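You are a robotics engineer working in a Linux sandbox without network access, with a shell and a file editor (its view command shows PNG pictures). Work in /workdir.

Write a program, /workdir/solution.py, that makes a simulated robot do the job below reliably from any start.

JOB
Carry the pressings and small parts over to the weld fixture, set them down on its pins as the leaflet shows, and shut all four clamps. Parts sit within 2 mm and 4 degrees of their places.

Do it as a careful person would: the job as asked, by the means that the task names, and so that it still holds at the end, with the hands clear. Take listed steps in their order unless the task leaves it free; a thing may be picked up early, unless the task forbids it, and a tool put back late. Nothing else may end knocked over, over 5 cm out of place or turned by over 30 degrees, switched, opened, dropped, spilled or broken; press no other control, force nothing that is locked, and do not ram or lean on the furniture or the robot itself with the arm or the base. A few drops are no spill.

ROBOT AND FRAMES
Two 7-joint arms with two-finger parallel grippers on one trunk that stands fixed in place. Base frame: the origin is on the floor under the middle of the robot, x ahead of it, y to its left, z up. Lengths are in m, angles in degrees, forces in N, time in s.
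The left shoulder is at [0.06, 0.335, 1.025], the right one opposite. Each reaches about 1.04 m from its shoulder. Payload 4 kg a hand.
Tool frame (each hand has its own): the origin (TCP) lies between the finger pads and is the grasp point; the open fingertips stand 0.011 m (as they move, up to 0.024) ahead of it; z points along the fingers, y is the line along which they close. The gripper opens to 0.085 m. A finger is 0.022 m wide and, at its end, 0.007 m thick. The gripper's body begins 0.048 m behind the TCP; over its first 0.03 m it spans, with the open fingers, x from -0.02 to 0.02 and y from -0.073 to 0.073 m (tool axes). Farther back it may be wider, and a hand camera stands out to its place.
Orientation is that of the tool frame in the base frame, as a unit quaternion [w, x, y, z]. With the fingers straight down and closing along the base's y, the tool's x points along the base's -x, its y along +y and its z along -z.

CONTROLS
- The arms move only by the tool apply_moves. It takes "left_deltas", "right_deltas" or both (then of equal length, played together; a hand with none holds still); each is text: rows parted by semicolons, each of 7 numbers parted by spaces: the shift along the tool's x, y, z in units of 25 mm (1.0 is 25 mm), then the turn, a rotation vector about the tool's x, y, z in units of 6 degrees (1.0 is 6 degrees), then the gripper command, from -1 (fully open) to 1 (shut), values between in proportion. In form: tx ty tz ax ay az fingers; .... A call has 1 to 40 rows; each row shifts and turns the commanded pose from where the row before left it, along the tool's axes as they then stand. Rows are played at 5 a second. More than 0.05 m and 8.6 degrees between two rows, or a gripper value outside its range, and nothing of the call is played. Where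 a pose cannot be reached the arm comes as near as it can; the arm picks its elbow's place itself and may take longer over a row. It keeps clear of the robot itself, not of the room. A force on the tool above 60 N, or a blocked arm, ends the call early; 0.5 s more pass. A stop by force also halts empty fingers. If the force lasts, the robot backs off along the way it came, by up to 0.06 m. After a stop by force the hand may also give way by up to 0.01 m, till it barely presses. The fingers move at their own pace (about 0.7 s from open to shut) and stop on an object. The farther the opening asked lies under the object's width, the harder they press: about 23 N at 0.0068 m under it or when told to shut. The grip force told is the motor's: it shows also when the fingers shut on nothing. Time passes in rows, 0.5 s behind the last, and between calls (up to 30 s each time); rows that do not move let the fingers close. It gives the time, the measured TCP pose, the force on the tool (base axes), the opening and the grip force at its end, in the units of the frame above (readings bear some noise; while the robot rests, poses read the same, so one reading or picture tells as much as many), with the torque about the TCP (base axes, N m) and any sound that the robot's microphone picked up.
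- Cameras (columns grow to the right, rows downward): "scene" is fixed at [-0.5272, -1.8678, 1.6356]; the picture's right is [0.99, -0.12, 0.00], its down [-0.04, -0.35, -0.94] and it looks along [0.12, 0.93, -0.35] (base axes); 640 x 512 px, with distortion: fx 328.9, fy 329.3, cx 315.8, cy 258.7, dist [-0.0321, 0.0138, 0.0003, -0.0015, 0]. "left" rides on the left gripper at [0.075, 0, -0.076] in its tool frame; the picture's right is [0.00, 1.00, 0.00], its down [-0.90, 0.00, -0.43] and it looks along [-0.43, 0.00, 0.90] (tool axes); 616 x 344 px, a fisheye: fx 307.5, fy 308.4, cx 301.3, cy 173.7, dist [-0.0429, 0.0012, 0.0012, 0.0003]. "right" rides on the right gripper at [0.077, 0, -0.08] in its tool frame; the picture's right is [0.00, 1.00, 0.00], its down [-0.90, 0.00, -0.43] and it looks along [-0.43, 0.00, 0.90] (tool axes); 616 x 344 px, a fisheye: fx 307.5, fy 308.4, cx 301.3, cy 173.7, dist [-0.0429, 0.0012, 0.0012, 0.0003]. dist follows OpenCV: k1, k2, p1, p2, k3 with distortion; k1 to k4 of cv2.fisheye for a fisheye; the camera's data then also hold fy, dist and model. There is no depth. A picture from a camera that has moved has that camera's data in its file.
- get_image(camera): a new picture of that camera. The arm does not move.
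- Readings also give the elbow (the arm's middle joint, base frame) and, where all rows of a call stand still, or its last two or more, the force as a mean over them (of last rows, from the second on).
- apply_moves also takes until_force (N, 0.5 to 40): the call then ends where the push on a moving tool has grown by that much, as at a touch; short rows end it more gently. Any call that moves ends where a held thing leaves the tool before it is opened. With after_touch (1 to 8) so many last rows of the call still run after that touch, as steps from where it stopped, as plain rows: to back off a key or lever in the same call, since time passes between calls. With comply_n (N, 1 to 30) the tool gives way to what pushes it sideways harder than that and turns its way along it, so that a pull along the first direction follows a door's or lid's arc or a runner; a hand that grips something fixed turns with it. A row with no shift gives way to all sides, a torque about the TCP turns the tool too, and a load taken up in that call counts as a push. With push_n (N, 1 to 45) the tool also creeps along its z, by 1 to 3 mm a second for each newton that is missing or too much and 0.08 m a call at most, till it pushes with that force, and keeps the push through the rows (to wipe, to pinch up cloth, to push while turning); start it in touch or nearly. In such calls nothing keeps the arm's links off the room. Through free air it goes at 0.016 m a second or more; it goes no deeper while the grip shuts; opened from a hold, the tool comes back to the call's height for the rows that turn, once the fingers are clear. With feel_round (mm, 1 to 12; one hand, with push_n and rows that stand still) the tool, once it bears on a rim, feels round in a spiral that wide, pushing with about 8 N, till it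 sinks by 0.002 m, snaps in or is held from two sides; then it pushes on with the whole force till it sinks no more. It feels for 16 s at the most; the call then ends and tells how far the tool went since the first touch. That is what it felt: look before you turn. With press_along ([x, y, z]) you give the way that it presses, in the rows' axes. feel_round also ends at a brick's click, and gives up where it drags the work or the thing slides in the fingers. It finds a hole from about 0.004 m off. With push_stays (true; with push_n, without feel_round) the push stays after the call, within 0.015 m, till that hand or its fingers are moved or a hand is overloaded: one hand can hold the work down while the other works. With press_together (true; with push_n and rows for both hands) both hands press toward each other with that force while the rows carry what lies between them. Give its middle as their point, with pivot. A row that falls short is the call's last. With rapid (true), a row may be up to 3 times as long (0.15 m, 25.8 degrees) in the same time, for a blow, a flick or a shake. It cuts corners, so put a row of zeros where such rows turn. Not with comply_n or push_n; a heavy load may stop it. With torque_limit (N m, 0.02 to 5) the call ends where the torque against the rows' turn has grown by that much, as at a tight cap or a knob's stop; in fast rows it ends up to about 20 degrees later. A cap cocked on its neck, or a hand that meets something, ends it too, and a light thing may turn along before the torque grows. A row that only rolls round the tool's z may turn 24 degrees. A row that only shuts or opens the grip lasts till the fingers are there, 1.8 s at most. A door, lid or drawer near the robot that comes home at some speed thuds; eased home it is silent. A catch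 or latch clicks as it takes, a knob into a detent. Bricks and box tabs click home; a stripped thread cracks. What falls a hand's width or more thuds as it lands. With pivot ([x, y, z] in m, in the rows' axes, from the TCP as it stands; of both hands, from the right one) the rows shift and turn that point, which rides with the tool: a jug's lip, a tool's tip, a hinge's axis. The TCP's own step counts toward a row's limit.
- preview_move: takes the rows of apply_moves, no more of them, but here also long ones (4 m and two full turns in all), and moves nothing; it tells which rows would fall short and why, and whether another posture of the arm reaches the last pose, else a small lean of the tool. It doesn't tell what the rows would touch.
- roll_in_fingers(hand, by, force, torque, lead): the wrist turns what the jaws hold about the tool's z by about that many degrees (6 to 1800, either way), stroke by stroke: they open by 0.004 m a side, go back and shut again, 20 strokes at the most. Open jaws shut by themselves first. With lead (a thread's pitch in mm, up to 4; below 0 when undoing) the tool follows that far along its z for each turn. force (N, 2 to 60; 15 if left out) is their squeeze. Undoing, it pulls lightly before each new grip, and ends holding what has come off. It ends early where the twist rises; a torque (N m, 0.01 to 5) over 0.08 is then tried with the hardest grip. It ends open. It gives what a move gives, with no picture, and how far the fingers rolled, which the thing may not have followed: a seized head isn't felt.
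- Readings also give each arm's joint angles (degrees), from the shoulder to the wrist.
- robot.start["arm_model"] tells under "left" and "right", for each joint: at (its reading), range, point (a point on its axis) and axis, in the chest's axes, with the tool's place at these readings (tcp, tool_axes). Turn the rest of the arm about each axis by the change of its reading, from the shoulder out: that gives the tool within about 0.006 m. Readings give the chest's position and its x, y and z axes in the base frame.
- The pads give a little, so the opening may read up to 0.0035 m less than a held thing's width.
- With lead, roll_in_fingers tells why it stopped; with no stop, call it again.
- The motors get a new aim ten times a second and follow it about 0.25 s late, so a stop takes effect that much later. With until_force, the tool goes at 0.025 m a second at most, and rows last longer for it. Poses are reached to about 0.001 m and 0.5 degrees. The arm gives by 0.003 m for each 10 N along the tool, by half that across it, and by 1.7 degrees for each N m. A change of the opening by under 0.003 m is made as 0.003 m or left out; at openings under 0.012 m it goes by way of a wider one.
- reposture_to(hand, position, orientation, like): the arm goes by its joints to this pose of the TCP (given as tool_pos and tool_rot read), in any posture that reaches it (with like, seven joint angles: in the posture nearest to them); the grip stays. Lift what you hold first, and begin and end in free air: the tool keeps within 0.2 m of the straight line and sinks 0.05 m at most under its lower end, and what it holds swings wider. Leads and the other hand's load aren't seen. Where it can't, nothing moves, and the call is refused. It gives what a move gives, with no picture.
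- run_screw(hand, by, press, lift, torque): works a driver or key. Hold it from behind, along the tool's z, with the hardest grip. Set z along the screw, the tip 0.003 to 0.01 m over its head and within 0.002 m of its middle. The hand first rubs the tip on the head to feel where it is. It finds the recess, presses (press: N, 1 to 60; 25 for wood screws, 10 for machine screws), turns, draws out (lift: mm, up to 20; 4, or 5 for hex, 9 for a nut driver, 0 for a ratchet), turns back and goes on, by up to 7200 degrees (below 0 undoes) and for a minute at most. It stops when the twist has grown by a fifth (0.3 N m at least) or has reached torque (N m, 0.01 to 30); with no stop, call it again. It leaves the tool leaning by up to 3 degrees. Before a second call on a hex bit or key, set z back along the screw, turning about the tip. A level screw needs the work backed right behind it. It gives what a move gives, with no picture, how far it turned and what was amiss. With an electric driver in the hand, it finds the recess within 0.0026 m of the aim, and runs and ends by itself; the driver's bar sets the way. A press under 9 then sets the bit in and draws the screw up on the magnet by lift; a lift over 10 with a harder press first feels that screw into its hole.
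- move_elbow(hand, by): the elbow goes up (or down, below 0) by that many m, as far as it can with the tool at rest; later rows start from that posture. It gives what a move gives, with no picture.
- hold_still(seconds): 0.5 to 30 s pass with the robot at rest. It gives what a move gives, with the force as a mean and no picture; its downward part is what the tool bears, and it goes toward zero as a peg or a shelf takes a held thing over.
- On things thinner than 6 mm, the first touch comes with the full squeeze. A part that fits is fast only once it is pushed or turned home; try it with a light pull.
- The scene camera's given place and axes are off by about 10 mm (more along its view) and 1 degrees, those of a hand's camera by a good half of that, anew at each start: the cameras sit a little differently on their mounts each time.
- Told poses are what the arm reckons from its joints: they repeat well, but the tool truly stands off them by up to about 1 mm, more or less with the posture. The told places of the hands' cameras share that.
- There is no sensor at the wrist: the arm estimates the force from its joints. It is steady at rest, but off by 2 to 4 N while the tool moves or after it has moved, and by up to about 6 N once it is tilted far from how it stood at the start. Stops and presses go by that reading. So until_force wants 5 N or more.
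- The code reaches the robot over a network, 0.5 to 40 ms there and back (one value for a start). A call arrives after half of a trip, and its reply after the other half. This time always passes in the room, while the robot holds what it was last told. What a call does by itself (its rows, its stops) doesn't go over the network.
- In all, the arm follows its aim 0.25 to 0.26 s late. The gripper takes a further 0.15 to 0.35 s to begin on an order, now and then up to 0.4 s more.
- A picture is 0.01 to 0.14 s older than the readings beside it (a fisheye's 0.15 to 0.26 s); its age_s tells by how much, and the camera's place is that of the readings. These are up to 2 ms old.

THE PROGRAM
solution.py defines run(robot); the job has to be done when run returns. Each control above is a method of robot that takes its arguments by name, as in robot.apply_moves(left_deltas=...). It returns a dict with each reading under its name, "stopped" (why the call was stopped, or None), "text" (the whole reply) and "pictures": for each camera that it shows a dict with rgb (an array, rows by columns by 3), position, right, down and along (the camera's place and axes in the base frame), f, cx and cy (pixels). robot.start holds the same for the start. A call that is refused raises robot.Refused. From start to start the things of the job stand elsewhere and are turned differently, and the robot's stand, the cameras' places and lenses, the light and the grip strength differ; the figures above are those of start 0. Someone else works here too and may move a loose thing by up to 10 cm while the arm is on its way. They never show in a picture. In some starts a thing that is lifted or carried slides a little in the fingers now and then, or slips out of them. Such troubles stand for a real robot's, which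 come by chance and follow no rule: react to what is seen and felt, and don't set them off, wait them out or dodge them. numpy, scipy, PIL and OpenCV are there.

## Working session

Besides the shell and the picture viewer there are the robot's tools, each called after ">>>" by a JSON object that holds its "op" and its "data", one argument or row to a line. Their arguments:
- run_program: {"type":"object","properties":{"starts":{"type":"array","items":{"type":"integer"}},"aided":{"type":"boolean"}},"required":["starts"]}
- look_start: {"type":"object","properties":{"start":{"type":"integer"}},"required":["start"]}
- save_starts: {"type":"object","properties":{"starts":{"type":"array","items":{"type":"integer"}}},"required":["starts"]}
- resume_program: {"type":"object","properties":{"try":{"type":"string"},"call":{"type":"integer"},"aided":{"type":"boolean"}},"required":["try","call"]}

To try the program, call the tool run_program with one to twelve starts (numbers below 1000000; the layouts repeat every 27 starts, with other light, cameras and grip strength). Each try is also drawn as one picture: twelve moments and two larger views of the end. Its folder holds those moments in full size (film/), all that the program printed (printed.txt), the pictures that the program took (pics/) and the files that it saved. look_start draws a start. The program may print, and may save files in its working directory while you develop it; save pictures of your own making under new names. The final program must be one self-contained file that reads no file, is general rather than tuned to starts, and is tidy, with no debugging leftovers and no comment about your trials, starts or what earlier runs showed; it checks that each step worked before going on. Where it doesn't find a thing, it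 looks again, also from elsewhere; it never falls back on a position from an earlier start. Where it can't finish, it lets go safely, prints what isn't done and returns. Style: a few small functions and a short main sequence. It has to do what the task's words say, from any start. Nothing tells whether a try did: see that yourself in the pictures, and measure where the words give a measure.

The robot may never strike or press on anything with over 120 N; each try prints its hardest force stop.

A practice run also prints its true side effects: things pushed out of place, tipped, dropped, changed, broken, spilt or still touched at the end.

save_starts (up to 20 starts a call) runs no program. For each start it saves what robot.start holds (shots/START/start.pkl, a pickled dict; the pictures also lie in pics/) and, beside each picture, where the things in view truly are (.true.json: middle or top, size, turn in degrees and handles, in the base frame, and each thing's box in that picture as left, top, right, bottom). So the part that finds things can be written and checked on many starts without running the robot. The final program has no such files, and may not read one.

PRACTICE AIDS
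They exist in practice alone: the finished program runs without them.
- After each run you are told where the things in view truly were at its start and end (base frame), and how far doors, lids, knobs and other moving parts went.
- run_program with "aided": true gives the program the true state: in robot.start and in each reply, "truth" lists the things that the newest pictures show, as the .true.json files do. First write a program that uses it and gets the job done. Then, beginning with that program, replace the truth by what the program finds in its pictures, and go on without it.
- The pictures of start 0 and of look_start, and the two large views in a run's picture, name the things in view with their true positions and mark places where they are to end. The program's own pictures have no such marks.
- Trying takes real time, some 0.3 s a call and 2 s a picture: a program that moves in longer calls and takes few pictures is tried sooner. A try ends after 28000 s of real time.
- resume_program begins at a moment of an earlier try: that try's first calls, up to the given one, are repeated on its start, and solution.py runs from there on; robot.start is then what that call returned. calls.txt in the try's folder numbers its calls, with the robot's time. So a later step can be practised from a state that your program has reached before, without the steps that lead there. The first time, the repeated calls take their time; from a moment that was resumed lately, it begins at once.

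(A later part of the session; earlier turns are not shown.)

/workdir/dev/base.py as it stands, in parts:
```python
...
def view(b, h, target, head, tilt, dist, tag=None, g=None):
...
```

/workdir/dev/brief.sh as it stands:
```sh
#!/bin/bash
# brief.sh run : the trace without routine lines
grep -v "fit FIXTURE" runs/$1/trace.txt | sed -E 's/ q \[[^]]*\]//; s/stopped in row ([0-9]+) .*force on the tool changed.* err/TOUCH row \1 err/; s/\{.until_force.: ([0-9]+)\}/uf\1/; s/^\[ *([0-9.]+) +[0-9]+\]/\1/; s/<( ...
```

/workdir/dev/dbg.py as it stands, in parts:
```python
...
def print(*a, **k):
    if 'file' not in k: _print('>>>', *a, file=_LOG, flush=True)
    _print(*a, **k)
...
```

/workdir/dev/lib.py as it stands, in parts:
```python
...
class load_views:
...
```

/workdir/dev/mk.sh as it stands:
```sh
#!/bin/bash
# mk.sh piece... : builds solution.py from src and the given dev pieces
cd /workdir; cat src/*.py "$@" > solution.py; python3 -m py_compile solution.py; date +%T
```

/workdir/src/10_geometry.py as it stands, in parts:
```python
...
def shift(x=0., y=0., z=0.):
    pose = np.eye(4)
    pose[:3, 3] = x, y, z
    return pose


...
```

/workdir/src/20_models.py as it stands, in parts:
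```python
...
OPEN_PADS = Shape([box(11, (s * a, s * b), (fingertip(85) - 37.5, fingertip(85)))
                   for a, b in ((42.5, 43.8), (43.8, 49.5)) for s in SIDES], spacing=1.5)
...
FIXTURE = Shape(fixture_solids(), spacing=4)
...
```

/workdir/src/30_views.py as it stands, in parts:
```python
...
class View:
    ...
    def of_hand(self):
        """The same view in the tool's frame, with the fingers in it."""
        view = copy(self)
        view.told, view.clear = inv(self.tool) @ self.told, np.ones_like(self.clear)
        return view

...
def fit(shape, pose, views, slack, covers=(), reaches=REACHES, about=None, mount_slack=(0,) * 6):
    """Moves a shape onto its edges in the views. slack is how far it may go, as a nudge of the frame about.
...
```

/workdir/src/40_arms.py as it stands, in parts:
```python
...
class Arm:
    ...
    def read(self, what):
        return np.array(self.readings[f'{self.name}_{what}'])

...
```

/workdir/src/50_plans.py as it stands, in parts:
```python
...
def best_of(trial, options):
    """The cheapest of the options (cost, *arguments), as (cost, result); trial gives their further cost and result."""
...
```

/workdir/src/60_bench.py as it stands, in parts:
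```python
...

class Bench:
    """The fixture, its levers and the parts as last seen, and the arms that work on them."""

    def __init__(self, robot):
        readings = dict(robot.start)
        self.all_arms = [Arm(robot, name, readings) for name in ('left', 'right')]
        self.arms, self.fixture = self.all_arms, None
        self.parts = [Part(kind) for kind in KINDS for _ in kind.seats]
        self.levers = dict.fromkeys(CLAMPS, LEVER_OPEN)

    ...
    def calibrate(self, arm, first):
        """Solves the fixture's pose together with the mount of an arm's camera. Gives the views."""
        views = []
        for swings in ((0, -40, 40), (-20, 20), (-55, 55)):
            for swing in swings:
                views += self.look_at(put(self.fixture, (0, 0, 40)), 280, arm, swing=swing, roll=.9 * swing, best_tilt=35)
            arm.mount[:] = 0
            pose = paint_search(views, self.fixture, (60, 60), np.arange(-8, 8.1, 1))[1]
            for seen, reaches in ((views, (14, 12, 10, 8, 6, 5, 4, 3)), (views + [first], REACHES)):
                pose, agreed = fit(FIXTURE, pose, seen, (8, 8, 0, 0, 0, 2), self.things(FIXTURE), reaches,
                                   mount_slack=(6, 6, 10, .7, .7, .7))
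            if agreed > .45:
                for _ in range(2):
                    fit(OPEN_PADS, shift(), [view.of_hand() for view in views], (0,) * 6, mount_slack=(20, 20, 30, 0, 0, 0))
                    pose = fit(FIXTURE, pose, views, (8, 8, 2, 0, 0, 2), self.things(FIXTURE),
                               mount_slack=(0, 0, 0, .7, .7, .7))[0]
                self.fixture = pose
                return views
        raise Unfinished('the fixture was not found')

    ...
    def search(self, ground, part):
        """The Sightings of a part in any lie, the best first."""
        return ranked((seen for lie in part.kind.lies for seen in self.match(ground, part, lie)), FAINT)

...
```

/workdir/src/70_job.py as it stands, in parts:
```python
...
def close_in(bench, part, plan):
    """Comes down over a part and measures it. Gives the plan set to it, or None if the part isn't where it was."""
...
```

```bash
cd /workdir && (timeout 280 python3 dev/mock.py 5 2>&1 | tail -14 | cut -c1-160) ; grep -E "is_held_askew" runs/mock5/trace.txt | cut -c1-150; dev/mk.sh dev/dbg.py
```

```text
MOCK 5 clock 372 bad [] levers [0. 0. 0. 0.] unused faults []
[ 57.3   20] look #19 left is_held_askew<pick_up 
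[ 57.3   20]     fit FLOOR refit<is_held_askew q 0.81 moved [ 0.  -0.3 -0.   0.2  0.2 -0.1] [  0.6 384.1  24.3] yaw 89.9 tilt 0.3 
[ 77.9   23] look #25 left is_held_askew<pick_up 
[ 77.9   23]     fit CHANNEL refit<is_held_askew q 0.99 moved [ 0.1  0.3 -0.1  0.  -0.1  0.1] [-165.1 -346.     0.3] yaw 179.0 tilt 0.1 
[152.5   32] look #41 right is_held_askew<pick_up 
[152.5   32]     fit CROSS refit<is_held_askew q 0.65 moved [-0.  -0.  -0.3 -0.  -0.   0. ] [  -0.1 -385.1   24.1] yaw -90.1 tilt 0.0 
23:08:07
```

>>> {"op": "run_program", "data": {
  "starts": [239,246,270,276,278,281,283,286,289]
}}

```text
start 239: the program ran to its end; ended at 629 s after 359 calls; force stops 0; side effects: none; picture: runs/034_start239/film.png
truly, at the start (base frame, m): black floor pressing middle [0.712, 0.283, 0.777], turned -22.0 degrees; silver reinforcement channel middle [0.538, -0.541, 0.748], turned 81.0 degrees; black cross member middle [0.715, -0.505, 0.779], turned 0.0 degrees; gold crush tube middle [0.508, -0.23, 0.753], turned -1.0 degrees; silver seat bracket middle [0.748, 0.18, 0.751], turned 148.0 degrees; coppered weld nut middle [0.61, 0.142, 0.747], turned 9.0 degrees; gold crush tube middle [0.665, 0.114, 0.753], turned -128.0 degrees; silver seat bracket middle [0.834, -0.399, 0.751], turned -118.0 degrees; coppered weld nut middle [0.583, -0.255, 0.747], turned 125.0 degrees; right front clamp lever middle [0.6, -0.228, 0.805], turned to 95.0 degrees (shut 0.0, open 95.0); left front clamp lever middle [0.6, -0.012, 0.805], turned to 95.0 degrees (shut 0.0, open 95.0); left end clamp lever middle [0.715, 0.083, 0.835], turned to 95.0 degrees (shut 0.0, open 95.0); right end clamp lever middle [0.715, -0.323, 0.835], turned to 95.0 degrees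 (shut 0.0, open 95.0)
truly, at the end (base frame, m): black floor pressing middle [0.721, -0.12, 0.795], turned -90.0 degrees; silver reinforcement channel middle [0.715, -0.12, 0.792], turned 90.0 degrees; black cross member middle [0.715, -0.12, 0.799], turned 90.0 degrees; silver seat bracket middle [0.716, -0.05, 0.806], turned 90.0 degrees; coppered weld nut middle [0.715, -0.05, 0.823], turned -29.0 degrees; silver seat bracket middle [0.715, -0.19, 0.806], turned -90.0 degrees; coppered weld nut middle [0.715, -0.19, 0.823], turned 90.0 degrees
truly, parts that move: right front clamp lever turns from 0 (shut) to 95 (open) degrees: 95 at the start, -0 to 95 on the way, 0 at the end; left front clamp lever turns from 0 (shut) to 95 (open) degrees: 95 at the start, -0 to 95 on the way, -0 at the end; left end clamp lever turns from 0 (shut) to 95 (open) degrees: 95 at the start, -0 to 95 on the way, -0 at the end; right end clamp lever turns from 0 (shut) to 95 (open) degrees: 95 at the start, -0 to 95 on the way, -0 at the end

start 246: the program ran to its end; ended at 710 s after 428 calls; force stops 0; side effects: none; picture: runs/034_start246/film.png
truly, at the start (base frame, m): black floor pressing middle [0.767, -0.244, 0.777], turned -45.0 degrees; silver reinforcement channel middle [0.052, -0.727, 0.748], turned -133.0 degrees; black cross member middle [0.219, -0.792, 0.779], turned -45.0 degrees; gold crush tube middle [0.579, -0.22, 0.753], turned 89.0 degrees; silver seat bracket middle [0.693, -0.355, 0.751], turned 66.0 degrees; coppered weld nut middle [0.595, -0.138, 0.747], turned 151.0 degrees; gold crush tube middle [0.406, -0.344, 0.753], turned -34.0 degrees; silver seat bracket middle [0.213, -0.636, 0.751], turned 124.0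 degrees; coppered weld nut middle [0.449, -0.331, 0.747], turned -126.0 degrees; right front clamp lever middle [0.334, -0.515, 0.805], turned to 95.0 degrees (shut 0.0, open 95.0); right end clamp lever middle [0.348, -0.663, 0.835], turned to 95.0 degrees (shut 0.0, open 95.0); left front clamp lever middle [0.487, -0.362, 0.805], turned to 95.0 degrees (shut 0.0, open 95.0); left end clamp lever middle [0.635, -0.376, 0.835], turned to 95.0 degrees (shut 0.0, open 95.0)
truly, at the end (base frame, m): black floor pressing middle [0.495, -0.524, 0.795], turned -135.0 degrees; silver reinforcement channel middle [0.492, -0.52, 0.792], turned 45.0 degrees; black cross member middle [0.491, -0.52, 0.799], turned 45.0 degrees; gold crush tube middle [0.541, -0.47, 0.799], turned 28.0 degrees; silver seat bracket middle [0.54, -0.47, 0.806], turned 45.0 degrees; coppered weld nut middle [0.541, -0.47, 0.823], turned 105.0 degrees; gold crush tube middle [0.442, -0.569, 0.799], turned 175.0 degrees; silver seat bracket middle [0.442, -0.569, 0.806], turned -135.0 degrees; coppered weld nut middle [0.442, -0.569, 0.823], turned 165.0 degrees; right end clamp lever middle [0.38, -0.632, 0.862], turned to 0.0 degrees (shut 0.0, open 95.0); right front clamp lever middle [0.365, -0.546, 0.835], turned to -0.0 degrees (shut 0.0, open 95.0); left front clamp lever middle [0.518, -0.393, 0.835], turned to 0.0 degrees (shut 0.0, open 95.0); left end clamp lever middle [0.603, -0.408, 0.862], turned to -0.0 degrees (shut 0.0, open 95.0)
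truly, parts that move: right front clamp lever turns from 0 (shut) to 95 (open) degrees: 95 at the start, -0 to 95 on the way, -0 at the end; right end clamp lever turns from 0 (shut) to 95 (open) degrees: 95 at the start, -0 to 95 on the way, 0 at the end; left front clamp lever turns from 0 (shut) to 95 (open) degrees: 95 at the start, -0 to 95 on the way, 0 at the end; left end clamp lever turns from 0 (shut) to 95 (open) degrees: 95 at the start, -0 to 95 on the way, -0 at the end

start 270: the program ran to its end; ended at 2841 s after 1126 calls; force stops 0; side effects: none; picture: runs/034_start270/film.png
truly, at the start (base frame, m): black floor pressing middle [0.715, 0.32, 0.777], turned 0.0 degrees; silver reinforcement channel middle [0.553, -0.522, 0.748], turned 80.0 degrees; black cross member middle [0.715, -0.455, 0.779], turned 0.0 degrees; gold crush tube middle [0.547, 0.059, 0.753], turned -42.0 degrees; silver seat bracket middle [0.547, -0.16, 0.751], turned -160.0 degrees; coppered weld nut middle [0.761, 0.228, 0.747], turned -34.0 degrees; gold crush tube middle [0.574, 0.224, 0.753], turned -117.0 degrees; silver seat bracket middle [0.812, -0.346, 0.751], turned -11.0 degrees; coppered weld nut middle [0.526, -0.298, 0.747], turned 109.0 degrees; left front clamp lever middle [0.6, 0.038, 0.805], turned to 95.0 degrees (shut 0.0, open 95.0); left end clamp lever middle [0.715, 0.133, 0.835], turned to 95.0 degrees (shut 0.0, open 95.0); right front clamp lever middle [0.6, -0.178, 0.805], turned to 95.0 degrees (shut 0.0, open 95.0); right end clamp lever middle [0.715, -0.273, 0.835], turned to 95.0 degrees (shut 0.0, open 95.0)
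truly, at the end (base frame, m): black floor pressing middle [0.721, -0.07, 0.795], turned -90.0 degrees; silver reinforcement channel middle [0.715, -0.071, 0.792], turned 90.0 degrees; black cross member middle [0.715, -0.07, 0.799], turned 90.0 degrees; silver seat bracket middle [0.714, 0.0, 0.806], turned -91.0 degrees; coppered weld nut middle [0.761, 0.228, 0.747], turned -34.0 degrees; silver seat bracket middle [0.919, -0.487, 0.751], turned -58.0 degrees; coppered weld nut middle [0.526, -0.298, 0.747], turned 109.0 degrees
truly, parts that move: left front clamp lever turns from 0 (shut) to 95 (open) degrees: 95 at the start, 95 to 95 on the way, 95 at the end; left end clamp lever turns from 0 (shut) to 95 (open) degrees: 95 at the start, 95 to 95 on the way, 95 at the end; right front clamp lever turns from 0 (shut) to 95 (open) degrees: 95 at the start, 95 to 95 on the way, 95 at the end; right end clamp lever turns from 0 (shut) to 95 (open) degrees: 95 at the start, -0 to 95 on the way, -0 at the end
Stopped (a seat bracket was not found). Not done: seat bracket, weld nut, weld nut, left front clamp, right front clamp, left end clamp, right end clamp.

start 276: the program ran to its end; ended at 662 s after 356 calls; force stops 0; side effects: none; picture: runs/034_start276/film.png
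truly, at the start (base frame, m): black floor pressing middle [0.715, 0.32, 0.777], turned 0.0 degrees; silver reinforcement channel middle [0.53, -0.286, 0.748], turned 110.0 degrees; black cross member middle [0.715, -0.455, 0.779], turned 0.0 degrees; gold crush tube middle [0.581, 0.174, 0.753], turned 86.0 degrees; silver seat bracket middle [0.733, 0.166, 0.751], turned 74.0 degrees; coppered weld nut middle [0.564, 0.055, 0.747], turned 18.0 degrees; gold crush tube middle [0.647, 0.179, 0.753], turned -39.0 degrees; silver seat bracket middle [0.693, -0.351, 0.751], turned 133.0 degrees; coppered weld nut middle [0.811, -0.324, 0.747], turned 40.0 degrees; left front clamp lever middle [0.6, 0.038, 0.805], turned to 95.0 degrees (shut 0.0, open 95.0); left end clamp lever middle [0.715, 0.133, 0.835], turned to 95.0 degrees (shut 0.0, open 95.0); right front clamp lever middle [0.6, -0.178, 0.805], turned to 95.0 degrees (shut 0.0, open 95.0); right end clamp lever middle [0.715, -0.273, 0.835], turned to 95.0 degrees (shut 0.0, open 95.0)
truly, at the end (base frame, m): black floor pressing middle [0.721, -0.071, 0.795], turned -90.0 degrees; silver reinforcement channel middle [0.715, -0.07, 0.792], turned 90.0 degrees; black cross member middle [0.715, -0.07, 0.799], turned 90.0 degrees; silver seat bracket middle [0.715, 0.0, 0.806], turned 90.0 degrees; coppered weld nut middle [0.715, 0.0, 0.823], turned 91.0 degrees; silver seat bracket middle [0.715, -0.14, 0.806], turned 90.0 degrees; coppered weld nut middle [0.715, -0.14, 0.823], turned 89.0 degrees
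truly, parts that move: left front clamp lever turns from 0 (shut) to 95 (open) degrees: 95 at the start, -0 to 95 on the way, -0 at the end; left end clamp lever turns from 0 (shut) to 95 (open) degrees: 95 at the start, -0 to 95 on the way, -0 at the end; right front clamp lever turns from 0 (shut) to 95 (open) degrees: 95 at the start, -0 to 95 on the way, -0 at the end; right end clamp lever turns from 0 (shut) to 95 (open) degrees: 95 at the start, -0 to 95 on the way, -0 at the end

start 278: the program ran to its end; ended at 562 s after 315 calls; force stops 0; side effects: none; picture: runs/034_start278/film.png
truly, at the start (base frame, m): black floor pressing middle [0.715, 0.47, 0.777], turned 0.0 degrees; silver reinforcement channel middle [0.529, -0.349, 0.748], turned 70.0 degrees; black cross member middle [0.715, -0.305, 0.779], turned 0.0 degrees; gold crush tube middle [0.697, 0.356, 0.753], turned -130.0 degrees; silver seat bracket middle [0.561, 0.204, 0.751], turned -161.0 degrees; gold crush tube middle [0.678, 0.313, 0.753], turned -142.0 degrees; silver seat bracket middle [0.633, -0.173, 0.751], turned -71.0 degrees; coppered weld nut middle [0.515, -0.054, 0.747], turned 96.0 degrees; right front clamp lever middle [0.6, -0.028, 0.805], turned to 95.0 degrees (shut 0.0, open 95.0); left front clamp lever middle [0.6, 0.188, 0.805], turned to 95.0 degrees (shut 0.0, open 95.0); left end clamp lever middle [0.715, 0.283, 0.835], turned to 95.0 degrees (shut 0.0, open 95.0); right end clamp lever middle [0.715, -0.123, 0.835], turned to 95.0 degrees (shut 0.0, open 95.0)
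truly, at the end (base frame, m): black floor pressing middle [0.721, 0.08, 0.795], turned -90.0 degrees; silver reinforcement channel middle [0.715, 0.08, 0.792], turned 90.0 degrees; black cross member middle [0.715, 0.08, 0.799], turned 90.0 degrees; silver seat bracket middle [0.715, 0.15, 0.806], turned -90.0 degrees; coppered weld nut middle [0.715, 0.15, 0.823], turned -150.0 degrees; silver seat bracket middle [0.715, 0.009, 0.806], turned -90.0 degrees; coppered weld nut middle [0.715, 0.01, 0.823], turned 90.0 degrees
truly, parts that move: right front clamp lever turns from 0 (shut) to 95 (open) degrees: 95 at the start, -0 to 95 on the way, 0 at the end; left front clamp lever turns from 0 (shut) to 95 (open) degrees: 95 at the start, -0 to 95 on the way, 0.1 at the end; left end clamp lever turns from 0 (shut) to 95 (open) degrees: 95 at the start, -0 to 95 on the way, 0 at the end; right end clamp lever turns from 0 (shut) to 95 (open) degrees: 95 at the start, -0 to 95 on the way, -0 at the end

start 281: the program ran to its end; ended at 662 s after 356 calls; force stops 0; side effects: none; picture: runs/034_start281/film.png
truly, at the start (base frame, m): black floor pressing middle [0.585, 0.366, 0.772], turned -1.0 degrees; silver reinforcement channel middle [0.666, -0.272, 0.748], turned -4.0 degrees; black cross member middle [0.715, -0.405, 0.779], turned 0.0 degrees; gold crush tube middle [0.523, 0.236, 0.753], turned 103.0 degrees; silver seat bracket middle [0.531, 0.457, 0.751], turned -23.0 degrees; coppered weld nut middle [0.567, -0.124, 0.747], turned 120.0 degrees; gold crush tube middle [0.522, 0.127, 0.753], turned -58.0 degrees; silver seat bracket middle [0.557, -0.011, 0.751], turned -110.0 degrees; coppered weld nut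 middle [0.7, -0.328, 0.747], turned -136.0 degrees; right front clamp lever middle [0.6, -0.128, 0.805], turned to 95.0 degrees (shut 0.0, open 95.0); right end clamp lever middle [0.715, -0.223, 0.835], turned to 95.0 degrees (shut 0.0, open 95.0); left front clamp lever middle [0.6, 0.088, 0.805], turned to 95.0 degrees (shut 0.0, open 95.0); left end clamp lever middle [0.715, 0.183, 0.835], turned to 95.0 degrees (shut 0.0, open 95.0)
truly, at the end (base frame, m): black floor pressing middle [0.721, -0.02, 0.795], turned -90.0 degrees; silver reinforcement channel middle [0.715, -0.02, 0.792], turned 90.0 degrees; black cross member middle [0.715, -0.02, 0.799], turned 90.0 degrees; silver seat bracket middle [0.715, 0.05, 0.806], turned -90.0 degrees; coppered weld nut middle [0.715, 0.05, 0.823], turned -151.0 degrees; silver seat bracket middle [0.715, -0.09, 0.806], turned -90.0 degrees; coppered weld nut middle [0.715, -0.091, 0.823], turned -150.0 degrees
truly, parts that move: right front clamp lever turns from 0 (shut) to 95 (open) degrees: 95 at the start, -0 to 95 on the way, -0 at the end; right end clamp lever turns from 0 (shut) to 95 (open) degrees: 95 at the start, -0 to 95 on the way, -0 at the end; left front clamp lever turns from 0 (shut) to 95 (open) degrees: 95 at the start, -0 to 95 on the way, -0 at the end; left end clamp lever turns from 0 (shut) to 95 (open) degrees: 95 at the start, -0 to 95 on the way, -0 at the end

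start 283: the program ran to its end; ended at 667 s after 362 calls; force stops 0; side effects: none; picture: runs/034_start283/film.png
truly, at the start (base frame, m): black floor pressing middle [0.715, 0.37, 0.777], turned 0.0 degrees; silver reinforcement channel middle [0.628, -0.53, 0.748], turned 1.0 degrees; black cross member middle [0.715, -0.405, 0.779], turned 0.0 degrees; gold crush tube middle [0.596, 0.268, 0.753], turned -7.0 degrees; silver seat bracket middle [0.558, 0.112, 0.751], turned 94.0 degrees; coppered weld nut middle [0.845, 0.237, 0.747], turned -60.0 degrees; gold crush tube middle [0.574, 0.228, 0.753], turned 86.0 degrees; silver seat bracket middle [0.716, -0.277, 0.751], turned 30.0 degrees; coppered weld nut middle [0.872, -0.319, 0.747], turned 6.0 degrees; right front clamp lever middle [0.6, -0.128, 0.805], turned to 95.0 degrees (shut 0.0, open 95.0); left front clamp lever middle [0.6, 0.088, 0.805], turned to 95.0 degrees (shut 0.0, open 95.0); right end clamp lever middle [0.715, -0.223, 0.835], turned to 95.0 degrees (shut 0.0, open 95.0); left end clamp lever middle [0.715, 0.183, 0.835], turned to 95.0 degrees (shut 0.0, open 95.0)
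truly, at the end (base frame, m): black floor pressing middle [0.721, -0.02, 0.795], turned -90.0 degrees; silver reinforcement channel middle [0.715, -0.02, 0.792], turned 90.0 degrees; black cross member middle [0.715, -0.021, 0.799], turned 90.0 degrees; silver seat bracket middle [0.715, 0.05, 0.806], turned 91.0 degrees; coppered weld nut middle [0.715, 0.05, 0.823], turned -90.0 degrees; silver seat bracket middle [0.715, -0.09, 0.806], turned 90.0 degrees; coppered weld nut middle [0.715, -0.09, 0.823], turned 30.0 degrees
truly, parts that move: right front clamp lever turns from 0 (shut) to 95 (open) degrees: 95 at the start, -0 to 95 on the way, -0 at the end; left front clamp lever turns from 0 (shut) to 95 (open) degrees: 95 at the start, -0 to 95 on the way, -0 at the end; right end clamp lever turns from 0 (shut) to 95 (open) degrees: 95 at the start, -0 to 95 on the way, -0 at the end; left end clamp lever turns from 0 (shut) to 95 (open) degrees: 95 at the start, -0 to 95 on the way, -0 at the end

start 286: the program ran to its end; ended at 834 s after 451 calls; force stops 0; side effects: none; picture: runs/034_start286/film.png
truly, at the start (base frame, m): black floor pressing middle [0.803, -0.209, 0.777], turned -45.0 degrees; silver reinforcement channel middle [0.15, -0.619, 0.748], turned -141.0 degrees; black cross member middle [0.266, -0.759, 0.779], turned -61.0 degrees; gold crush tube middle [0.652, -0.213, 0.753], turned -95.0 degrees; silver seat bracket middle [0.74, -0.329, 0.751], turned 76.0 degrees; coppered weld nut middle [0.357, -0.461, 0.747], turned -29.0 degrees; gold crush tube middle [0.551, -0.246, 0.753], turned 161.0 degrees; silver seat bracket middle [0.289, -0.649, 0.751], turned 172.0 degrees; coppered weld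 nut middle [0.41, -0.333, 0.747], turned 108.0 degrees; right end clamp lever middle [0.383, -0.628, 0.835], turned to 95.0 degrees (shut 0.0, open 95.0); right front clamp lever middle [0.369, -0.48, 0.805], turned to 95.0 degrees (shut 0.0, open 95.0); left front clamp lever middle [0.522, -0.327, 0.805], turned to 95.0 degrees (shut 0.0, open 95.0); left end clamp lever middle [0.67, -0.341, 0.835], turned to 95.0 degrees (shut 0.0, open 95.0); leaflet middle [0.733, -0.651, 0.873], turned -119.0 degrees
truly, at the end (base frame, m): black floor pressing middle [0.531, -0.488, 0.795], turned -135.0 degrees; silver reinforcement channel middle [0.527, -0.484, 0.792], turned 45.0 degrees; black cross member middle [0.527, -0.485, 0.799], turned 45.0 degrees; gold crush tube middle [0.576, -0.434, 0.799], turned -152.0 degrees; silver seat bracket middle [0.576, -0.435, 0.806], turned 44.0 degrees; coppered weld nut middle [0.477, -0.533, 0.823], turned -135.0 degrees; gold crush tube middle [0.477, -0.534, 0.799], turned 99.0 degrees; silver seat bracket middle [0.477, -0.534, 0.806], turned -136.0 degrees; coppered weld nut middle [0.576, -0.435, 0.823], turned 45.0 degrees; right end clamp lever middle [0.415, -0.596, 0.862], turned to -0.0 degrees (shut 0.0, open 95.0); right front clamp lever middle [0.4, -0.511, 0.835], turned to -0.0 degrees (shut 0.0, open 95.0); left front clamp lever middle [0.553, -0.358, 0.835], turned to 0.0 degrees (shut 0.0, open 95.0); left end clamp lever middle [0.639, -0.372, 0.862], turned to 0.0 degrees (shut 0.0, open 95.0)
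truly, parts that move: right end clamp lever turns from 0 (shut) to 95 (open) degrees: 95 at the start, -0 to 95 on the way, -0 at the end; right front clamp lever turns from 0 (shut) to 95 (open) degrees: 95 at the start, -0 to 95 on the way, -0 at the end; left front clamp lever turns from 0 (shut) to 95 (open) degrees: 95 at the start, -0 to 95 on the way, 0 at the end; left end clamp lever turns from 0 (shut) to 95 (open) degrees: 95 at the start, -0 to 95 on the way, 0 at the end

start 289: the program ran to its end; ended at 1894 s after 809 calls; force stops 0; side effects: none; picture: runs/034_start289/film.png
truly, at the start (base frame, m): black floor pressing middle [0.715, 0.37, 0.777], turned 0.0 degrees; silver reinforcement channel middle [0.529, -0.374, 0.748], turned -94.0 degrees; black cross member middle [0.715, -0.405, 0.779], turned 0.0 degrees; gold crush tube middle [0.511, 0.366, 0.753], turned 159.0 degrees; silver seat bracket middle [0.807, 0.257, 0.751], turned -149.0 degrees; coppered weld nut middle [0.564, 0.191, 0.747], turned 44.0 degrees; gold crush tube middle [0.635, 0.258, 0.753], turned -21.0 degrees; silver seat bracket middle [0.531, -0.128, 0.751], turned -6.0 degrees; coppered weld nut middle [0.87, -0.306, 0.747], turned -42.0 degrees; left front clamp lever middle [0.6, 0.088, 0.805], turned to 95.0 degrees (shut 0.0, open 95.0); left end clamp lever middle [0.715, 0.183, 0.835], turned to 95.0 degrees (shut 0.0, open 95.0); right front clamp lever middle [0.6, -0.128, 0.805], turned to 95.0 degrees (shut 0.0, open 95.0); right end clamp lever middle [0.715, -0.223, 0.835], turned to 95.0 degrees (shut 0.0, open 95.0)
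truly, at the end (base frame, m): black floor pressing middle [0.721, -0.021, 0.795], turned -90.0 degrees; silver reinforcement channel middle [0.715, -0.021, 0.792], turned -90.0 degrees; black cross member middle [0.715, -0.02, 0.799], turned 90.0 degrees; silver seat bracket middle [0.715, 0.05, 0.806], turned 90.0 degrees; coppered weld nut middle [0.715, 0.049, 0.823], turned 31.0 degrees; silver seat bracket middle [0.716, -0.09, 0.806], turned -90.0 degrees; coppered weld nut middle [0.715, -0.09, 0.823], turned -30.0 degrees
truly, parts that move: left front clamp lever turns from 0 (shut) to 95 (open) degrees: 95 at the start, -0 to 95 on the way, -0 at the end; left end clamp lever turns from 0 (shut) to 95 (open) degrees: 95 at the start, -0 to 95 on the way, 0.1 at the end; right front clamp lever turns from 0 (shut) to 95 (open) degrees: 95 at the start, -0 to 95 on the way, 0.2 at the end; right end clamp lever turns from 0 (shut) to 95 (open) degrees: 95 at the start, -0 to 95 on the way, 0 at the end
```

```bash
cd /workdir; python3 dev/story.py 034_start270 034_start289 034_start239 034_start246 034_start276 034_start281 034_start283 034_start286 2>&1 | cut -c1-300; grep -h "fit .*is_held_askew" runs/034_*/trace.txt | awk '{for(i=1;i<=NF;i++) if($i=="fit") printf "%s:%s ", substr($(i+1),1,2), $(i+3)}'; echo; for r in runs/034_*; do echo -n "${r: -3} $(tail -1 $r/trace.txt | cut -c1-14) "; done
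```

```text
== 034_start270
140.9 CHANNEL -160,-456 y170 c10.4 r w31 t20>0,0| W30.7 FAIL:lower:touch FAIL:lower:touch FAIL:sweep:reach FAIL:detour:reach => #54 CHANNEL -0,-3 y1 (2:.39 ~:.51 1~:.54 2~:.45) TRUE  => #59 CHANNEL -2,-3 y1 (:.63 1:.46 2:.58) TRUE 
629.4 CROSS 1,-385 y91 c3.9 r w44 t0>0,0| W43.7 FAIL:lower:touch FAIL:lower:touch
698.4 BRACKET -169,-96 y110 c11.8 r w48 t28>0,70| W49.3 FAIL:lower:touch FAIL:lower:touch
760.8 BRACKET 97,-275 y77 c6.9 r w48 t10>0,-70| W49.6 FAIL:sweep:reach FAIL:detour:reach FAIL:lower:touch FAIL:lower:touch FAIL:lower:touch FAIL:lower:touch FAIL:sweep:reach FAIL:detour:reach FAIL:set_down:reach FAIL:sweep:reach FAIL:detour:reach => #154 BRACKET3 -68,86 y-179 (3~:.34 ~:.28 2~:.35 3~
1435.2 BRACKET3 -68,86 y-179 cinf|BRACKET3 -68,86 y-179 c26.5 r w40 t10>-160,230| W17.0 FAIL:set_down:touch => #191 BRACKET2 -72,82 y180 (3~:.39 :.39 1~:.19 3~:.29) TRUE 
1954.8 BRACKET2 -72,82 y180 cinf|BRACKET2 -72,82 y180 c5.7 r w49 t20>-160,290| W9.6 => #216 BRACKET1 -4,71 y2 (1:.43 2~:.24 3~:.28) TRUE 
2317.8 BRACKET1 -4,71 y2 c7.4 r w50 t38>-157,38| => #259 NOT FOUND (~:.27 2~:.22 3~:.27) TRUE  >>> Stopped (a seat bracket was not found). Not done: seat b
== 034_start289
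328.4 BRACKET -185,-109 y84 c10.3 r w48 t10>0,-70| W49.5 FAIL:pick_up:left FAIL:sweep:reach => #73 BRACKET2 -188,-121 y141 (2:.46 2~:.25 :.36) TRUE 
587.0 BRACKET2 -188,-121 y141 cinf|BRACKET2 -188,-121 y141 c2.9 r w49 t20>-160,290| W51.2 FAIL:sweep:reach => #113 BRACKET 4,109 y-0 (2:.37 :.41 1:.33) TRUE 
1063.7 BRACKET 4,109 y-0 cinf|BRACKET 4,109 y-0 c27.0 r w48 t36>-160,290| W41.9 => #153 BRACKET2 -162,288 y135 (2:.40) TRUE 
1504.8 BRACKET2 -162,288 y135 c2.4 l w48 t45>-70,260| W50.2 => #160 BRACKET -90,260 y90 (:.65) TRUE 
== 034_start239
209.9 TUBE -209,-110 y-0 c1.2 r w17.3 t20>-0,-70| W0.0 => #40 TUBE -212,-168 y-2 (:.83) TRUE 
395.4 BRACKET 116,-279 y152 c9.8 r w40 t20>-0,-70| W40.0 FAIL:CLAMP right front 77.5 -> 95.0
== 034_start246
195.4 TUBE -184,63 y1 c2.4 r w17.3 t20>0,-70| W17.8 FAIL:sweep:left => #47 TUBE1 -150,17 y44 (1:.51) TRUE 
279.9 TUBE1 -150,17 y44 c7.2 r w17.3 t38>-84,266| W18.1 FAIL:sweep:reach => #54 TUBE -90,262 y42 (:.83) TRUE 
453.1 BRACKET -114,-278 y79 c6.5 r w48 t10>0,-70| W49.2 FAIL:lower:touch
516.3 NUT -164,103 y8 c8.3 r w19 t50>0,-70| W19.2 FAIL:sweep:left => #89 NUT -137,70 y61 (:.75 1:.72 2:.40) TRUE 
== 034_start276
280.1 BRACKET 20,235 y163 c22.9 l w40 t50>-0,70|BRACKET 20,235 y163 c14.9 l w40 t50>-0,300| W0.0 => #52 BRACKET -68,255 y162 (:.71) TRUE 
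== 034_start281
277.0 BRACKET -182,476 y67 c8.3 l w48 t10>-0,70| => #51 BRACKET -117,508 y71 (:.69) TRUE 
== 034_start283
273.8 BRACKET -157,132 y4 c10.7 l w48 t20>-0,70| W0.0 => #52 BRACKET -184,221 y12 (:.72) TRUE 
== 034_start286
66.0 FLOOR -1,383 y90 c12.4 r w2 t20>0,-0| W2.8 => #21 FLOOR -2,382 y89 (:.80) TRUE 
134.4 FLOOR -2,382 y89 c17.4 r w2 t20>0,-0| W2.4 FAIL:lower:left => #31 FLOOR -0,0 y-2 (:.68) TRUE 
239.6 FLOOR -0,0 y-2 c3.8 r w2 t20>0,0| W1.8 FAIL:sweep:left => #40 FLOOR -1,0 y-2 (:.37 ~:.64) TRUE 
546.6 BRACKET -52,-284 y127 c6.9 r w48 t10>-0,-70| => #82 BRACKET -6,-310 y128 (:.76 1:.36) TRUE 
681.4 NUT -137,-103 y43 c11.1 r w19 t64>-0,-70| W19.2 FAIL:sweep:reach FAIL:detour:reach
FL:q CH:q CR:q FL:q CH:q CR:q FL:q CH:q CH:q CR:q FL:q CH:q CR:q FL:q CH:q CR:q FL:q CH:q CR:q FL:q CH:q CR:q FL:q FL:q FL:q FL:q CH:q CR:q FL:q CH:q CR:q 
239 [629.1  843]   246 [710.2 1002]   270 [2840.9 4765]  276 [662.1  920]   278 [562.3  749]   281 [661.6  923]   283 [666.9  907]   286 [833.8 1273]   289 [1893.8 2643]  
```

```bash
cd /workdir && grep -h "fit .*is_held_askew" runs/034_*/trace.txt | sed -E 's/.*fit (..)[A-Z0-9]* .* q ([0-9.na]+) .*/\1:\2/' | tr '\n' ' '; echo; grep -n "" runs/034_start270/trace.txt | sed -n '/140.9 .*PLAN CHANNEL/,/SEEK/p' | grep -vE "fit (FIXTURE|CHANNEL trial)" | cut -c1-235 | head -34; echo; sed -n '/760.8 .*PLAN BRACKET/,/SEEK/p' runs/034_start270/trace.txt | grep -E "in hand|FAIL|reposture" | cut -c1-250 | head -14
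```

```text
FL:0.64 CH:0.86 CR:0.70 FL:0.83 CH:0.97 CR:0.85 FL:0.72 CH:0.94 CH:0.97 CR:0.68 FL:0.71 CH:0.75 CR:0.80 FL:0.74 CH:0.90 CR:0.76 FL:0.85 CH:0.74 CR:0.79 FL:0.85 CH:0.74 CR:0.89 FL:0.47 FL:0.71 FL:0.84 FL:0.72 CH:0.86 CR:0.79 FL:0.70 CH:0.92 CR:0.82 
120:[140.9  237] PLAN CHANNEL [-160.  -455.8    0.7] yaw 170.5 tilt 0.0 cost 10.4 right w 31 tilt 20 twist 112 76 to [ 0.  0. 44.] yaw -0.0 tilt 0.0 out [0. 0. 0.] [ -8. -44.  12.]
121:[151.9  245]   move sweep<park 34   err [ 1.1 -0.2 -0.7  0.2  0.4  0. ] F [ 1.  -0.2 -0.3] w 23.9 at [-438.  606.  322.] q [-86 -17 -29 119 -16  57  22] 
122:[154.2  247]   reposture left park<use True [-53 -14  -6 119  -4  55   7]
123:[157.4  250]   reposture right unpark<use True [-1 17  0 88  0 65  1]
124:[162.2  253]   move sweep<close_in 17   err [ 1.4  1.2 -0.5 -0.3 -0.1 -0.1] F [-0.7 -1.  -1.6] w 85.3 at [-159. -460.  202.] q [-43  41 -20  72  -6  74 110] 
125:[162.2  256] look #24 right close_in<carry 
126:[162.2  256]     fit CHANNEL refit<measure q 0.85 moved [ 2.9 -2.5  0.   0.   0.   0.8] [-157.5 -458.7    0.7] yaw -8.7 tilt 0.0 
127:[165.0  257]   move close_in<carry 5   err [ 0.2 -0.6  0.5  0.1  0.   0.1] F [-0.2 -0.6 -0.2] w 46.5 at [-159. -463.   75.] q [-43  51 -19  79  -5  59 113] 
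128:[165.0  260] look #25 right close_in<carry 
129:[165.0  260]     fit CHANNEL refit<measure q 0.86 moved [1.2 0.1 0.  0.  0.  0.1] [-156.3 -458.8    0.7] yaw -8.6 tilt 0.0 
130:[165.0  261]   skim -163,-503:91 -156,-480:91 -148,-458:91 -141,-435:91 -133,-412:83 -126,-389:83 -119,-366:83 -111,-343:91 -104,-320:91 -96,-297:91 -89,-275:91 -82,-252:155 -74,-229:155 -67,-206:155 -59,-183:155 -52,-160:155 -44,-
131:[170.1  264]   move pick_up<carry 10 {'until_force': 10}  err [ 0.2 -0.4  0.   0.2 -0.1 -0.3] F [ 0.2 -1.5  0.4] w 46.5 at [-157. -463.   31.] q [-43  55 -19  80  -4  54 114] 
132:[171.9  266]   move grip<pick_up 1   err [ 0.1 -0.4 -0.2  0.1  0.  -0.3] F [-0.2 -1.5  0.3] w 30.7 at [-158. -464.   31.] q [-43  55 -19  80  -4  54 114] 
133:[171.9  270] look #26 right is_held_askew<pick_up 
134:[171.9  270]     fit CHANNEL refit<is_held_askew q 0.94 moved [ 1.1 -0.2  1.1  0.3  0.8  0.3] [-155.3 -459.2    1.8] yaw -8.3 tilt 0.9 
135:[177.3  274]   move pick_up<carry 19 {'until_force': 20}  err [-0.1  0.2  0.8  0.   0.   0.2] F [-1.2  0.6 -2.3] w 30.7 at [-164. -508.   87.] q [-46  52 -18  73  -4  65 116] 
136:[183.6  280]   move sweep<carry 25   err [-1.   1.7 -0.4 -0.1 -0.   0.4] F [-0.2  0.  -1.5] w 30.7 at [  2.  -6. 169.] q [  7  60 -19  39  -3  76  73] 
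137:[183.6  284] look #27 right lower<install 
139:[183.6  284]   in hand [  2.9  -1.1 138.7] yaw -0.4 tilt 0.6 slid [ 1.3 -0.2  0.   0.7 -0.   0. ]
141:[185.7  285]   move lower<install 1   err [ 0.7 -0.1  0.2 -0.1  0.  -0.1] F [-0.4  0.4 -2.9] w 30.7 at [ -1.  -4. 142.] q [  7  60 -19  43  -2  72  74] 
142:[185.7  288] look #28 right lower<install 
144:[185.7  289]   in hand [ -0.1   0.7 111.9] yaw 0.1 tilt 0.2 slid [ 1.3  0.   0.4  0.5  0.  -0. ]
146:[188.7  291]   move lower<install 15 {'until_force': 10} FAIL stopped in row 6 (right hand): the force on the tool changed by as much as was asked; the  err [ 19.4   0.8 -53.9  -0.4   0.1  -0.2] F [-1.8 -0.6 -1. ] w 30.7 at [ -0.  
147:[189.8  292]   move lower<install 3 {'until_force': 25}  err [-0.5 -1.5  1.2  0.8  0.2 -0.2] F [-0.6 -0.1 -2.9] w 30.7 at [ -3.  -5. 140.] q [  7  61 -19  42  -2  73  74] 
148:[189.8  295] look #29 right lower<install 
150:[189.8  295]   in hand [ -1.6  -0.6 110.7] yaw 0.4 tilt 1.3 slid [ 0.9 -0.2 -0.1  1.4 -0.   0. ]
152:[191.9  295]   move lower<install 1   err [ 0.  -0.4  0.6  0.3 -0.2 -0. ] F [-0.3 -0.4 -1.2] w 30.7 at [ -1.  -4. 141.] q [  8  61 -18  42  -2  73  73] 
153:[191.9  298] look #30 right lower<install 
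155:[191.9  298]   in hand [  0.7   0.  112.4] yaw 0.1 tilt 0.9 slid [ 1.4  0.1  0.2  0.7 -0.  -0. ]
157:[194.9  301]   move lower<install 15 {'until_force': 10} FAIL stopped in row 6 (right hand): the force on the tool changed by as much as was asked; the  err [ 19.   -0.  -53.7  -0.8   0.6   0.2] F [-1.2  0.4 -0.4] w 30.7 at [ -1.  
158:[196.2  304]   move lower<install 3 {'until_force': 25}  err [ 0.2 -0.9  0.9  0.3 -0.4  0. ] F [-0.4 -0.2 -3.4] w 30.7 at [ -2.  -4. 141.] q [  8  61 -19  42  -2  73  74] 
159:[196.2  307] look #31 right lower<install 
161:[196.2  307]   in hand [ -1.2  -0.3 110.8] yaw 0.0 tilt 0.5 slid [ 1.2 -0.2 -0.2  1.5 -0.  -0. ]
163:[200.9  311]   move lower<install 15 {'until_force': 10}  err [-1.8  2.6 -3.5  0.1 -0.1 -0.2] F [ 0.8 -4.1  1.5] w 30.7 at [ 1. -9. 77.] q [  7  64 -19  46  -1  66  76] 

[781.7 1460]   move sweep<carry 30  FAIL REACH err [-134.5   62.4   -7.7   -9.4    1.6   66. ] F [ 1.2 -0.7 -1.9] w 49.6 at [  62. -207.  129.] q [ -15   82 -103   42  -87  -94  175] 
[782.6 1461]   move detour<sweep 5  FAIL REACH err [-21.7   6.  119.6   0.    0.    0. ] F [ 1.1 -0.7 -2.2] w 49.6 at [  62. -208.  139.] q [ -15   81 -101   41  -90  -94  175] 
[782.6 1464]   reposture right detour<sweep False [ -15   81 -101   41  -90  -94  175]
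[782.6 1467]   reposture right detour<sweep False [ -15   81 -101   41  -90  -94  175]
[797.6 1484]   reposture right detour<sweep True [   6   58  -24   34 -169  -86 -109]
[798.3 1488]   in hand [ -0.  -70.2 170.3] yaw -0.0 tilt 0.5 slid [0. 0. 0. 0. 0. 0.]
[800.6 1492]   in hand [  5.  -74.8 112.7] yaw 1.0 tilt 0.4 slid [ 0.  0.  0.  0.  0. -0.]
[802.5 1496]   in hand [ -0.1 -69.8 111.2] yaw -0.1 tilt 0.4 slid [-0. -0.  0.  0.  0.  0.]
[806.3 1501]   move lower<install 13 {'until_force': 10} FAIL stopped in row 10 (right hand): the force on the tool changed by as much as was asked; the err [  5.8   1.1 -33.7  -0.4   0.6   0. ] F [-1.7  0.2 -2.5] w 49.3 at [  1. -73. 118.] q [  -1  
[807.8 1506]   in hand [ -1.2 -69.5 111.2] yaw -0.1 tilt 0.8 slid [ 0.  0.  0.  0. -0.  0.]
[811.5 1511]   move lower<install 13 {'until_force': 10} FAIL stopped in row 9 (right hand): the force on the tool changed by as much as was asked; the  err [  6.3   0.6 -33.6  -0.2   0.1   0.1] F [ 0.3  1.2 -0.4] w 49.3 at [  1. -73. 118.] q [  -1  
[813.0 1516]   in hand [ -0.4 -70.7 111.5] yaw 0.4 tilt 0.3 slid [ 0.  0.  0.  0. -0.  0.]
[816.6 1519]   move lower<install 13 {'until_force': 10} FAIL stopped in row 9 (right hand): the force on the tool changed by as much as was asked; the  err [  6.3   0.7 -34.   -0.3  -0.1   0.1] F [-0.2  0.4 -1. ] w 49.3 at [  1. -75. 119.] q [  -1  
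[818.2 1523]   in hand [ -0.7 -73.3 110.9] yaw 0.3 tilt 0.1 slid [ 0.  0.  0.  0. -0. -0.]
```

```bash
cd /workdir && dev/mk.sh && grep -E "fit (FIXTURE|OPEN_PADS) calibrate" runs/034_start270/trace.txt | cut -c1-200 | head -6; sed -n '/698.4 .*PLAN BRACKET/,/781.7/p' runs/034_start270/trace.txt | grep -E "PLAN|sweep|pick_up<|let_go<" | sed -E 's/err \[[^]]*\]//; s/F \[[^]]*\]//' | cut -c1-190; python3 - <<'EOF'
import glob,re,numpy as np
A=[]
for f in glob.glob('runs/02[45679]_*/trace.txt')+glob.glob('runs/034_*/trace.txt'):
    L=open(f).read().split('\n'); last={}
    for i,l in enumerate(L):
        m=re.search(r'move sweep<close_in.* q \[(.*?)\]',l)
        if m:
            q=np.array(m[1].split(),float); nxt=next((x for x in L[i:i+60] if 'move sweep<carry' in x),'')
            A.append((*np.abs(q[[2,4]]),'REACH' in nxt))
A=np.array(A); print(len(A),A[:,2].sum())
for t in (50,60,70,80,90,110): 
    k=np.maximum(A[:,0],A[:,1])>t; print(t,k.sum(),A[k,2].sum())
EOF
```

```text
00:34:01
[ 32.6   55]     fit FIXTURE calibrate<explore q 0.62 moved [-8.4 -0.3  0.   0.   0.   0.3] [-2.4 -9.3  0. ] yaw 0.3 tilt 0.0 [ 2.99  9.77  4.62  0.07 -0.47 -0.17]
[ 32.6   56]     fit FIXTURE calibrate<explore q 0.64 moved [2.7 0.7 0.  0.  0.  0.4] [ 0.3 -8.6  0. ] yaw 0.7 tilt 0.0 [ 2.81  7.28  4.45  0.13 -0.36 -0.62]
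[ 32.6   56]     fit OPEN_PADS calibrate<explore q 0.10 moved [0. 0. 0. 0. 0. 0.] [-712.   64. -740.] yaw 0.0 tilt 0.0 [ 2.85  8.46  3.75  0.13 -0.36 -0.62]
[ 32.6   57]     fit FIXTURE calibrate<explore q 0.63 moved [-1.6 -0.3  0.9  0.   0.  -0.5] [-1.3 -8.9  0.9] yaw 0.3 tilt 0.0 [ 2.85  8.46  3.75  0.07 -0.45 -0.14]
[ 32.6   57]     fit OPEN_PADS calibrate<explore q 0.11 moved [0. 0. 0. 0. 0. 0.] [-712.   64. -740.] yaw 0.0 tilt 0.0 [ 3.44  8.49  3.64  0.07 -0.45 -0.14]
[ 32.6   57]     fit FIXTURE calibrate<explore q 0.63 moved [ 0.1 -0.2  0.1  0.   0.   0. ] [-1.2 -9.1  1. ] yaw 0.3 tilt 0.0 [ 3.44  8.49  3.64  0.08 -0.52 -0.16]
[698.4 1351] PLAN BRACKET [-169.   -95.8    0.7] yaw 109.8 tilt 0.0 cost 11.8 right w 48 tilt 28 twist -0 73 to [ 0. 70. 54.] yaw -0.0 tilt 0.0 out [0. 0. 0.] [  0. -90.   8.]
[709.0 1359]   move sweep<close_in 7     w 85.3 at [-172.  -97.  202.] q [ -28   36  -70  113 -112  -42  121] 
[716.8 1372]   move pick_up<carry 10 {'until_force': 10}    w 64.5 at [-170.  -95.   32.] q [-16  55 -52 121 -67 -39  82] 
[725.3 1384]   move pick_up<carry 28 {'until_force': 20}    w 49.3 at [-170. -186.   85.] q [-30  42 -49 124 -79 -23 101] 
[731.2 1392]   move sweep<carry 16     w 49.3 at [ -1.  66. 155.] q [ 15  61  -1  40 -28  72  81] 
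[751.9 1425]   move let_go<install 3     w 63.9 at [ -2.  62. 145.] q [ 14  61  -3  42 -26  70  82] 
[751.9 1427] look #92 right let_go<install 
[756.4 1430]   move sweep<look_at 6     w 84.9 at [-48. -23. 201.] q [-11  41 -22  94 -58  32 106] 
[760.8 1435]   move sweep<look_at 12     w 85.3 at [-105.   84.  200.] q [ 23  49 -47  94 -84 -71  62] 
[760.8 1438] PLAN BRACKET [  97.1 -275.2    0.7] yaw 77.4 tilt 0.0 cost 6.9 right w 48 tilt 10 twist -13 77 to [  0. -70.  54.] yaw -0.0 tilt 0.0 out [0. 0. 0.] [0. 0. 0.]
[766.9 1441]   move sweep<close_in 20     w 84.9 at [  94. -276.  199.] q [ -10   69  -63   21 -122  -90  158] 
[774.4 1451]   move pick_up<carry 10 {'until_force': 10}    w 63.9 at [  95. -274.   30.] q [ -13   79  -60   37 -116  -74  150] 
[778.5 1456]   move pick_up<carry 9 {'until_force': 20}    w 49.6 at [  96. -274.   76.] q [ -13   76  -61   34 -117  -78  151] 
[781.7 1460]   move sweep<carry 30  FAIL REACH   w 49.6 at [  62. -207.  129.] q [ -15   82 -103   42  -87  -94  175] 
672 2.0
50 57 2.0
60 29 2.0
70 20 2.0
80 16 2.0
90 11 2.0
110 6 2.0
```

```bash
cd /workdir && cp -r src /tmp/src_v9 && python3 - <<'EOF'
def rep(f,a,b,n=1):
    s=open('src/'+f).read(); assert s.count(a)==n,(f,a,s.count(a)); open('src/'+f,'w').write(s.replace(a,b))
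f='60_bench.py'
rep(f,"""                    fit(OPEN_PADS, shift(), [view.of_hand() for view in views], (0,) * 6, mount_slack=(20, 20, 30, 0, 0, 0))
""","""                    fit_to_pads([view.of_hand() for view in views])
""")
rep(f,"class Bench:\n",'''def fit_to_pads(views):
    """Shifts a camera's mount till the open finger pads fit its views, from nearby places if they don't at once."""
    mount, first = views[0].mount, views[0].mount.copy()

    def trial(x, y):
        mount[:] = first + (x, y, 0, 0, 0, 0)
        agreed = fit(OPEN_PADS, shift(), views, (0,) * 6, mount_slack=(20, 20, 30, 0, 0, 0))[1]
        return max(0, 20 * (.4 - np.nan_to_num(agreed))), mount.copy()

    steps = range(-9, 10, 3)
    mount[:] = best_of(trial, [((1 + np.hypot(x, y) / 10) * bool(x or y), x, y) for x in steps for y in steps])[1]


class Bench:
''')
EOF
grep -h "fit OPEN_PADS" runs/02[45679]_*/trace.txt runs/034_*/trace.txt | sed -E 's/.* q ([0-9.na]+) .*/\1/' | sort -n | awk '{a[NR]=$1} END{for(i=1;i<=14;i++) printf "%s ",a[i]; print "| median",a[int(NR/2)],NR}'
cat > dev/t43.py <<'EOF'
exec(open('/workdir/dev/lib.py').read())
for run,start in (('034_start270',[2.81,7.28,4.45,.13,-.36,-.62]),('034_start278',None)):
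    V=load_views(run); W=[V[n] for n in range(2,8) if V[n].cam=='right' and 'calibrate' in V[n].tag]; m=W[0].mount; print(run,len(W),m)
    if start: m[:]=start
    pose=V[len(V)-1].state['fixture']; t=time.time()
    for _ in range(2):
        H=[v.of_hand() for v in W]; fit_to_pads(H); print(' pads',m,'%.2f'%fit(OPEN_PADS,shift(),H,(0,)*6,mount_slack=(.01,0,0,0,0,0))[1] if False else '', fit(OPEN_PADS,shift(),H,(.01,0,0,0,0,0),reaches=(2,))[1])
        pose,q=fit(FIXTURE,pose,W,(8,8,2,0,0,2),mount_slack=(0,0,0,.7,.7,.7)); print(' fixture',pose[:3,3],q,m)
    print(time.time()-t)
EOF
timeout 100 python3 dev/t43.py
```

```text
0.10 0.11 0.14 0.16 0.19 0.19 0.19 0.20 0.21 0.21 0.22 0.22 0.23 0.23 | median 0.41 256
034_start270 3 [ 3.44  8.49  3.64  0.08 -0.52 -0.16]
 pads [ 0.5   4.7   3.81  0.13 -0.36 -0.62]  0.2539681244464148
 fixture [712.6  -70.56 741.12] 0.584408239403555 [ 0.5   4.7   3.81 -0.16 -0.27 -0.26]
 pads [ 1.15  4.76  4.65 -0.16 -0.27 -0.26]  0.3532637783459255
 fixture [712.62 -70.75 740.62] 0.5613048375616295 [ 1.15  4.76  4.65 -0.19 -0.38 -0.29]
3.8279495239257812
034_start278 3 [ 0.46 -2.04 -2.69 -0.53 -0.29 -0.34]
 pads [ 0.47 -2.05 -2.68 -0.53 -0.29 -0.34]  0.617093092486972
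 fixture [714.91  80.46 741.16] 0.7895659891032154 [ 0.47 -2.05 -2.68 -0.54 -0.29 -0.34]
 pads [ 0.46 -2.06 -2.68 -0.54 -0.29 -0.34]  0.6171352721395947
 fixture [714.91  80.46 741.16] 0.7905955324874474 [ 0.46 -2.06 -2.68 -0.54 -0.29 -0.34]
0.8677997589111328
```

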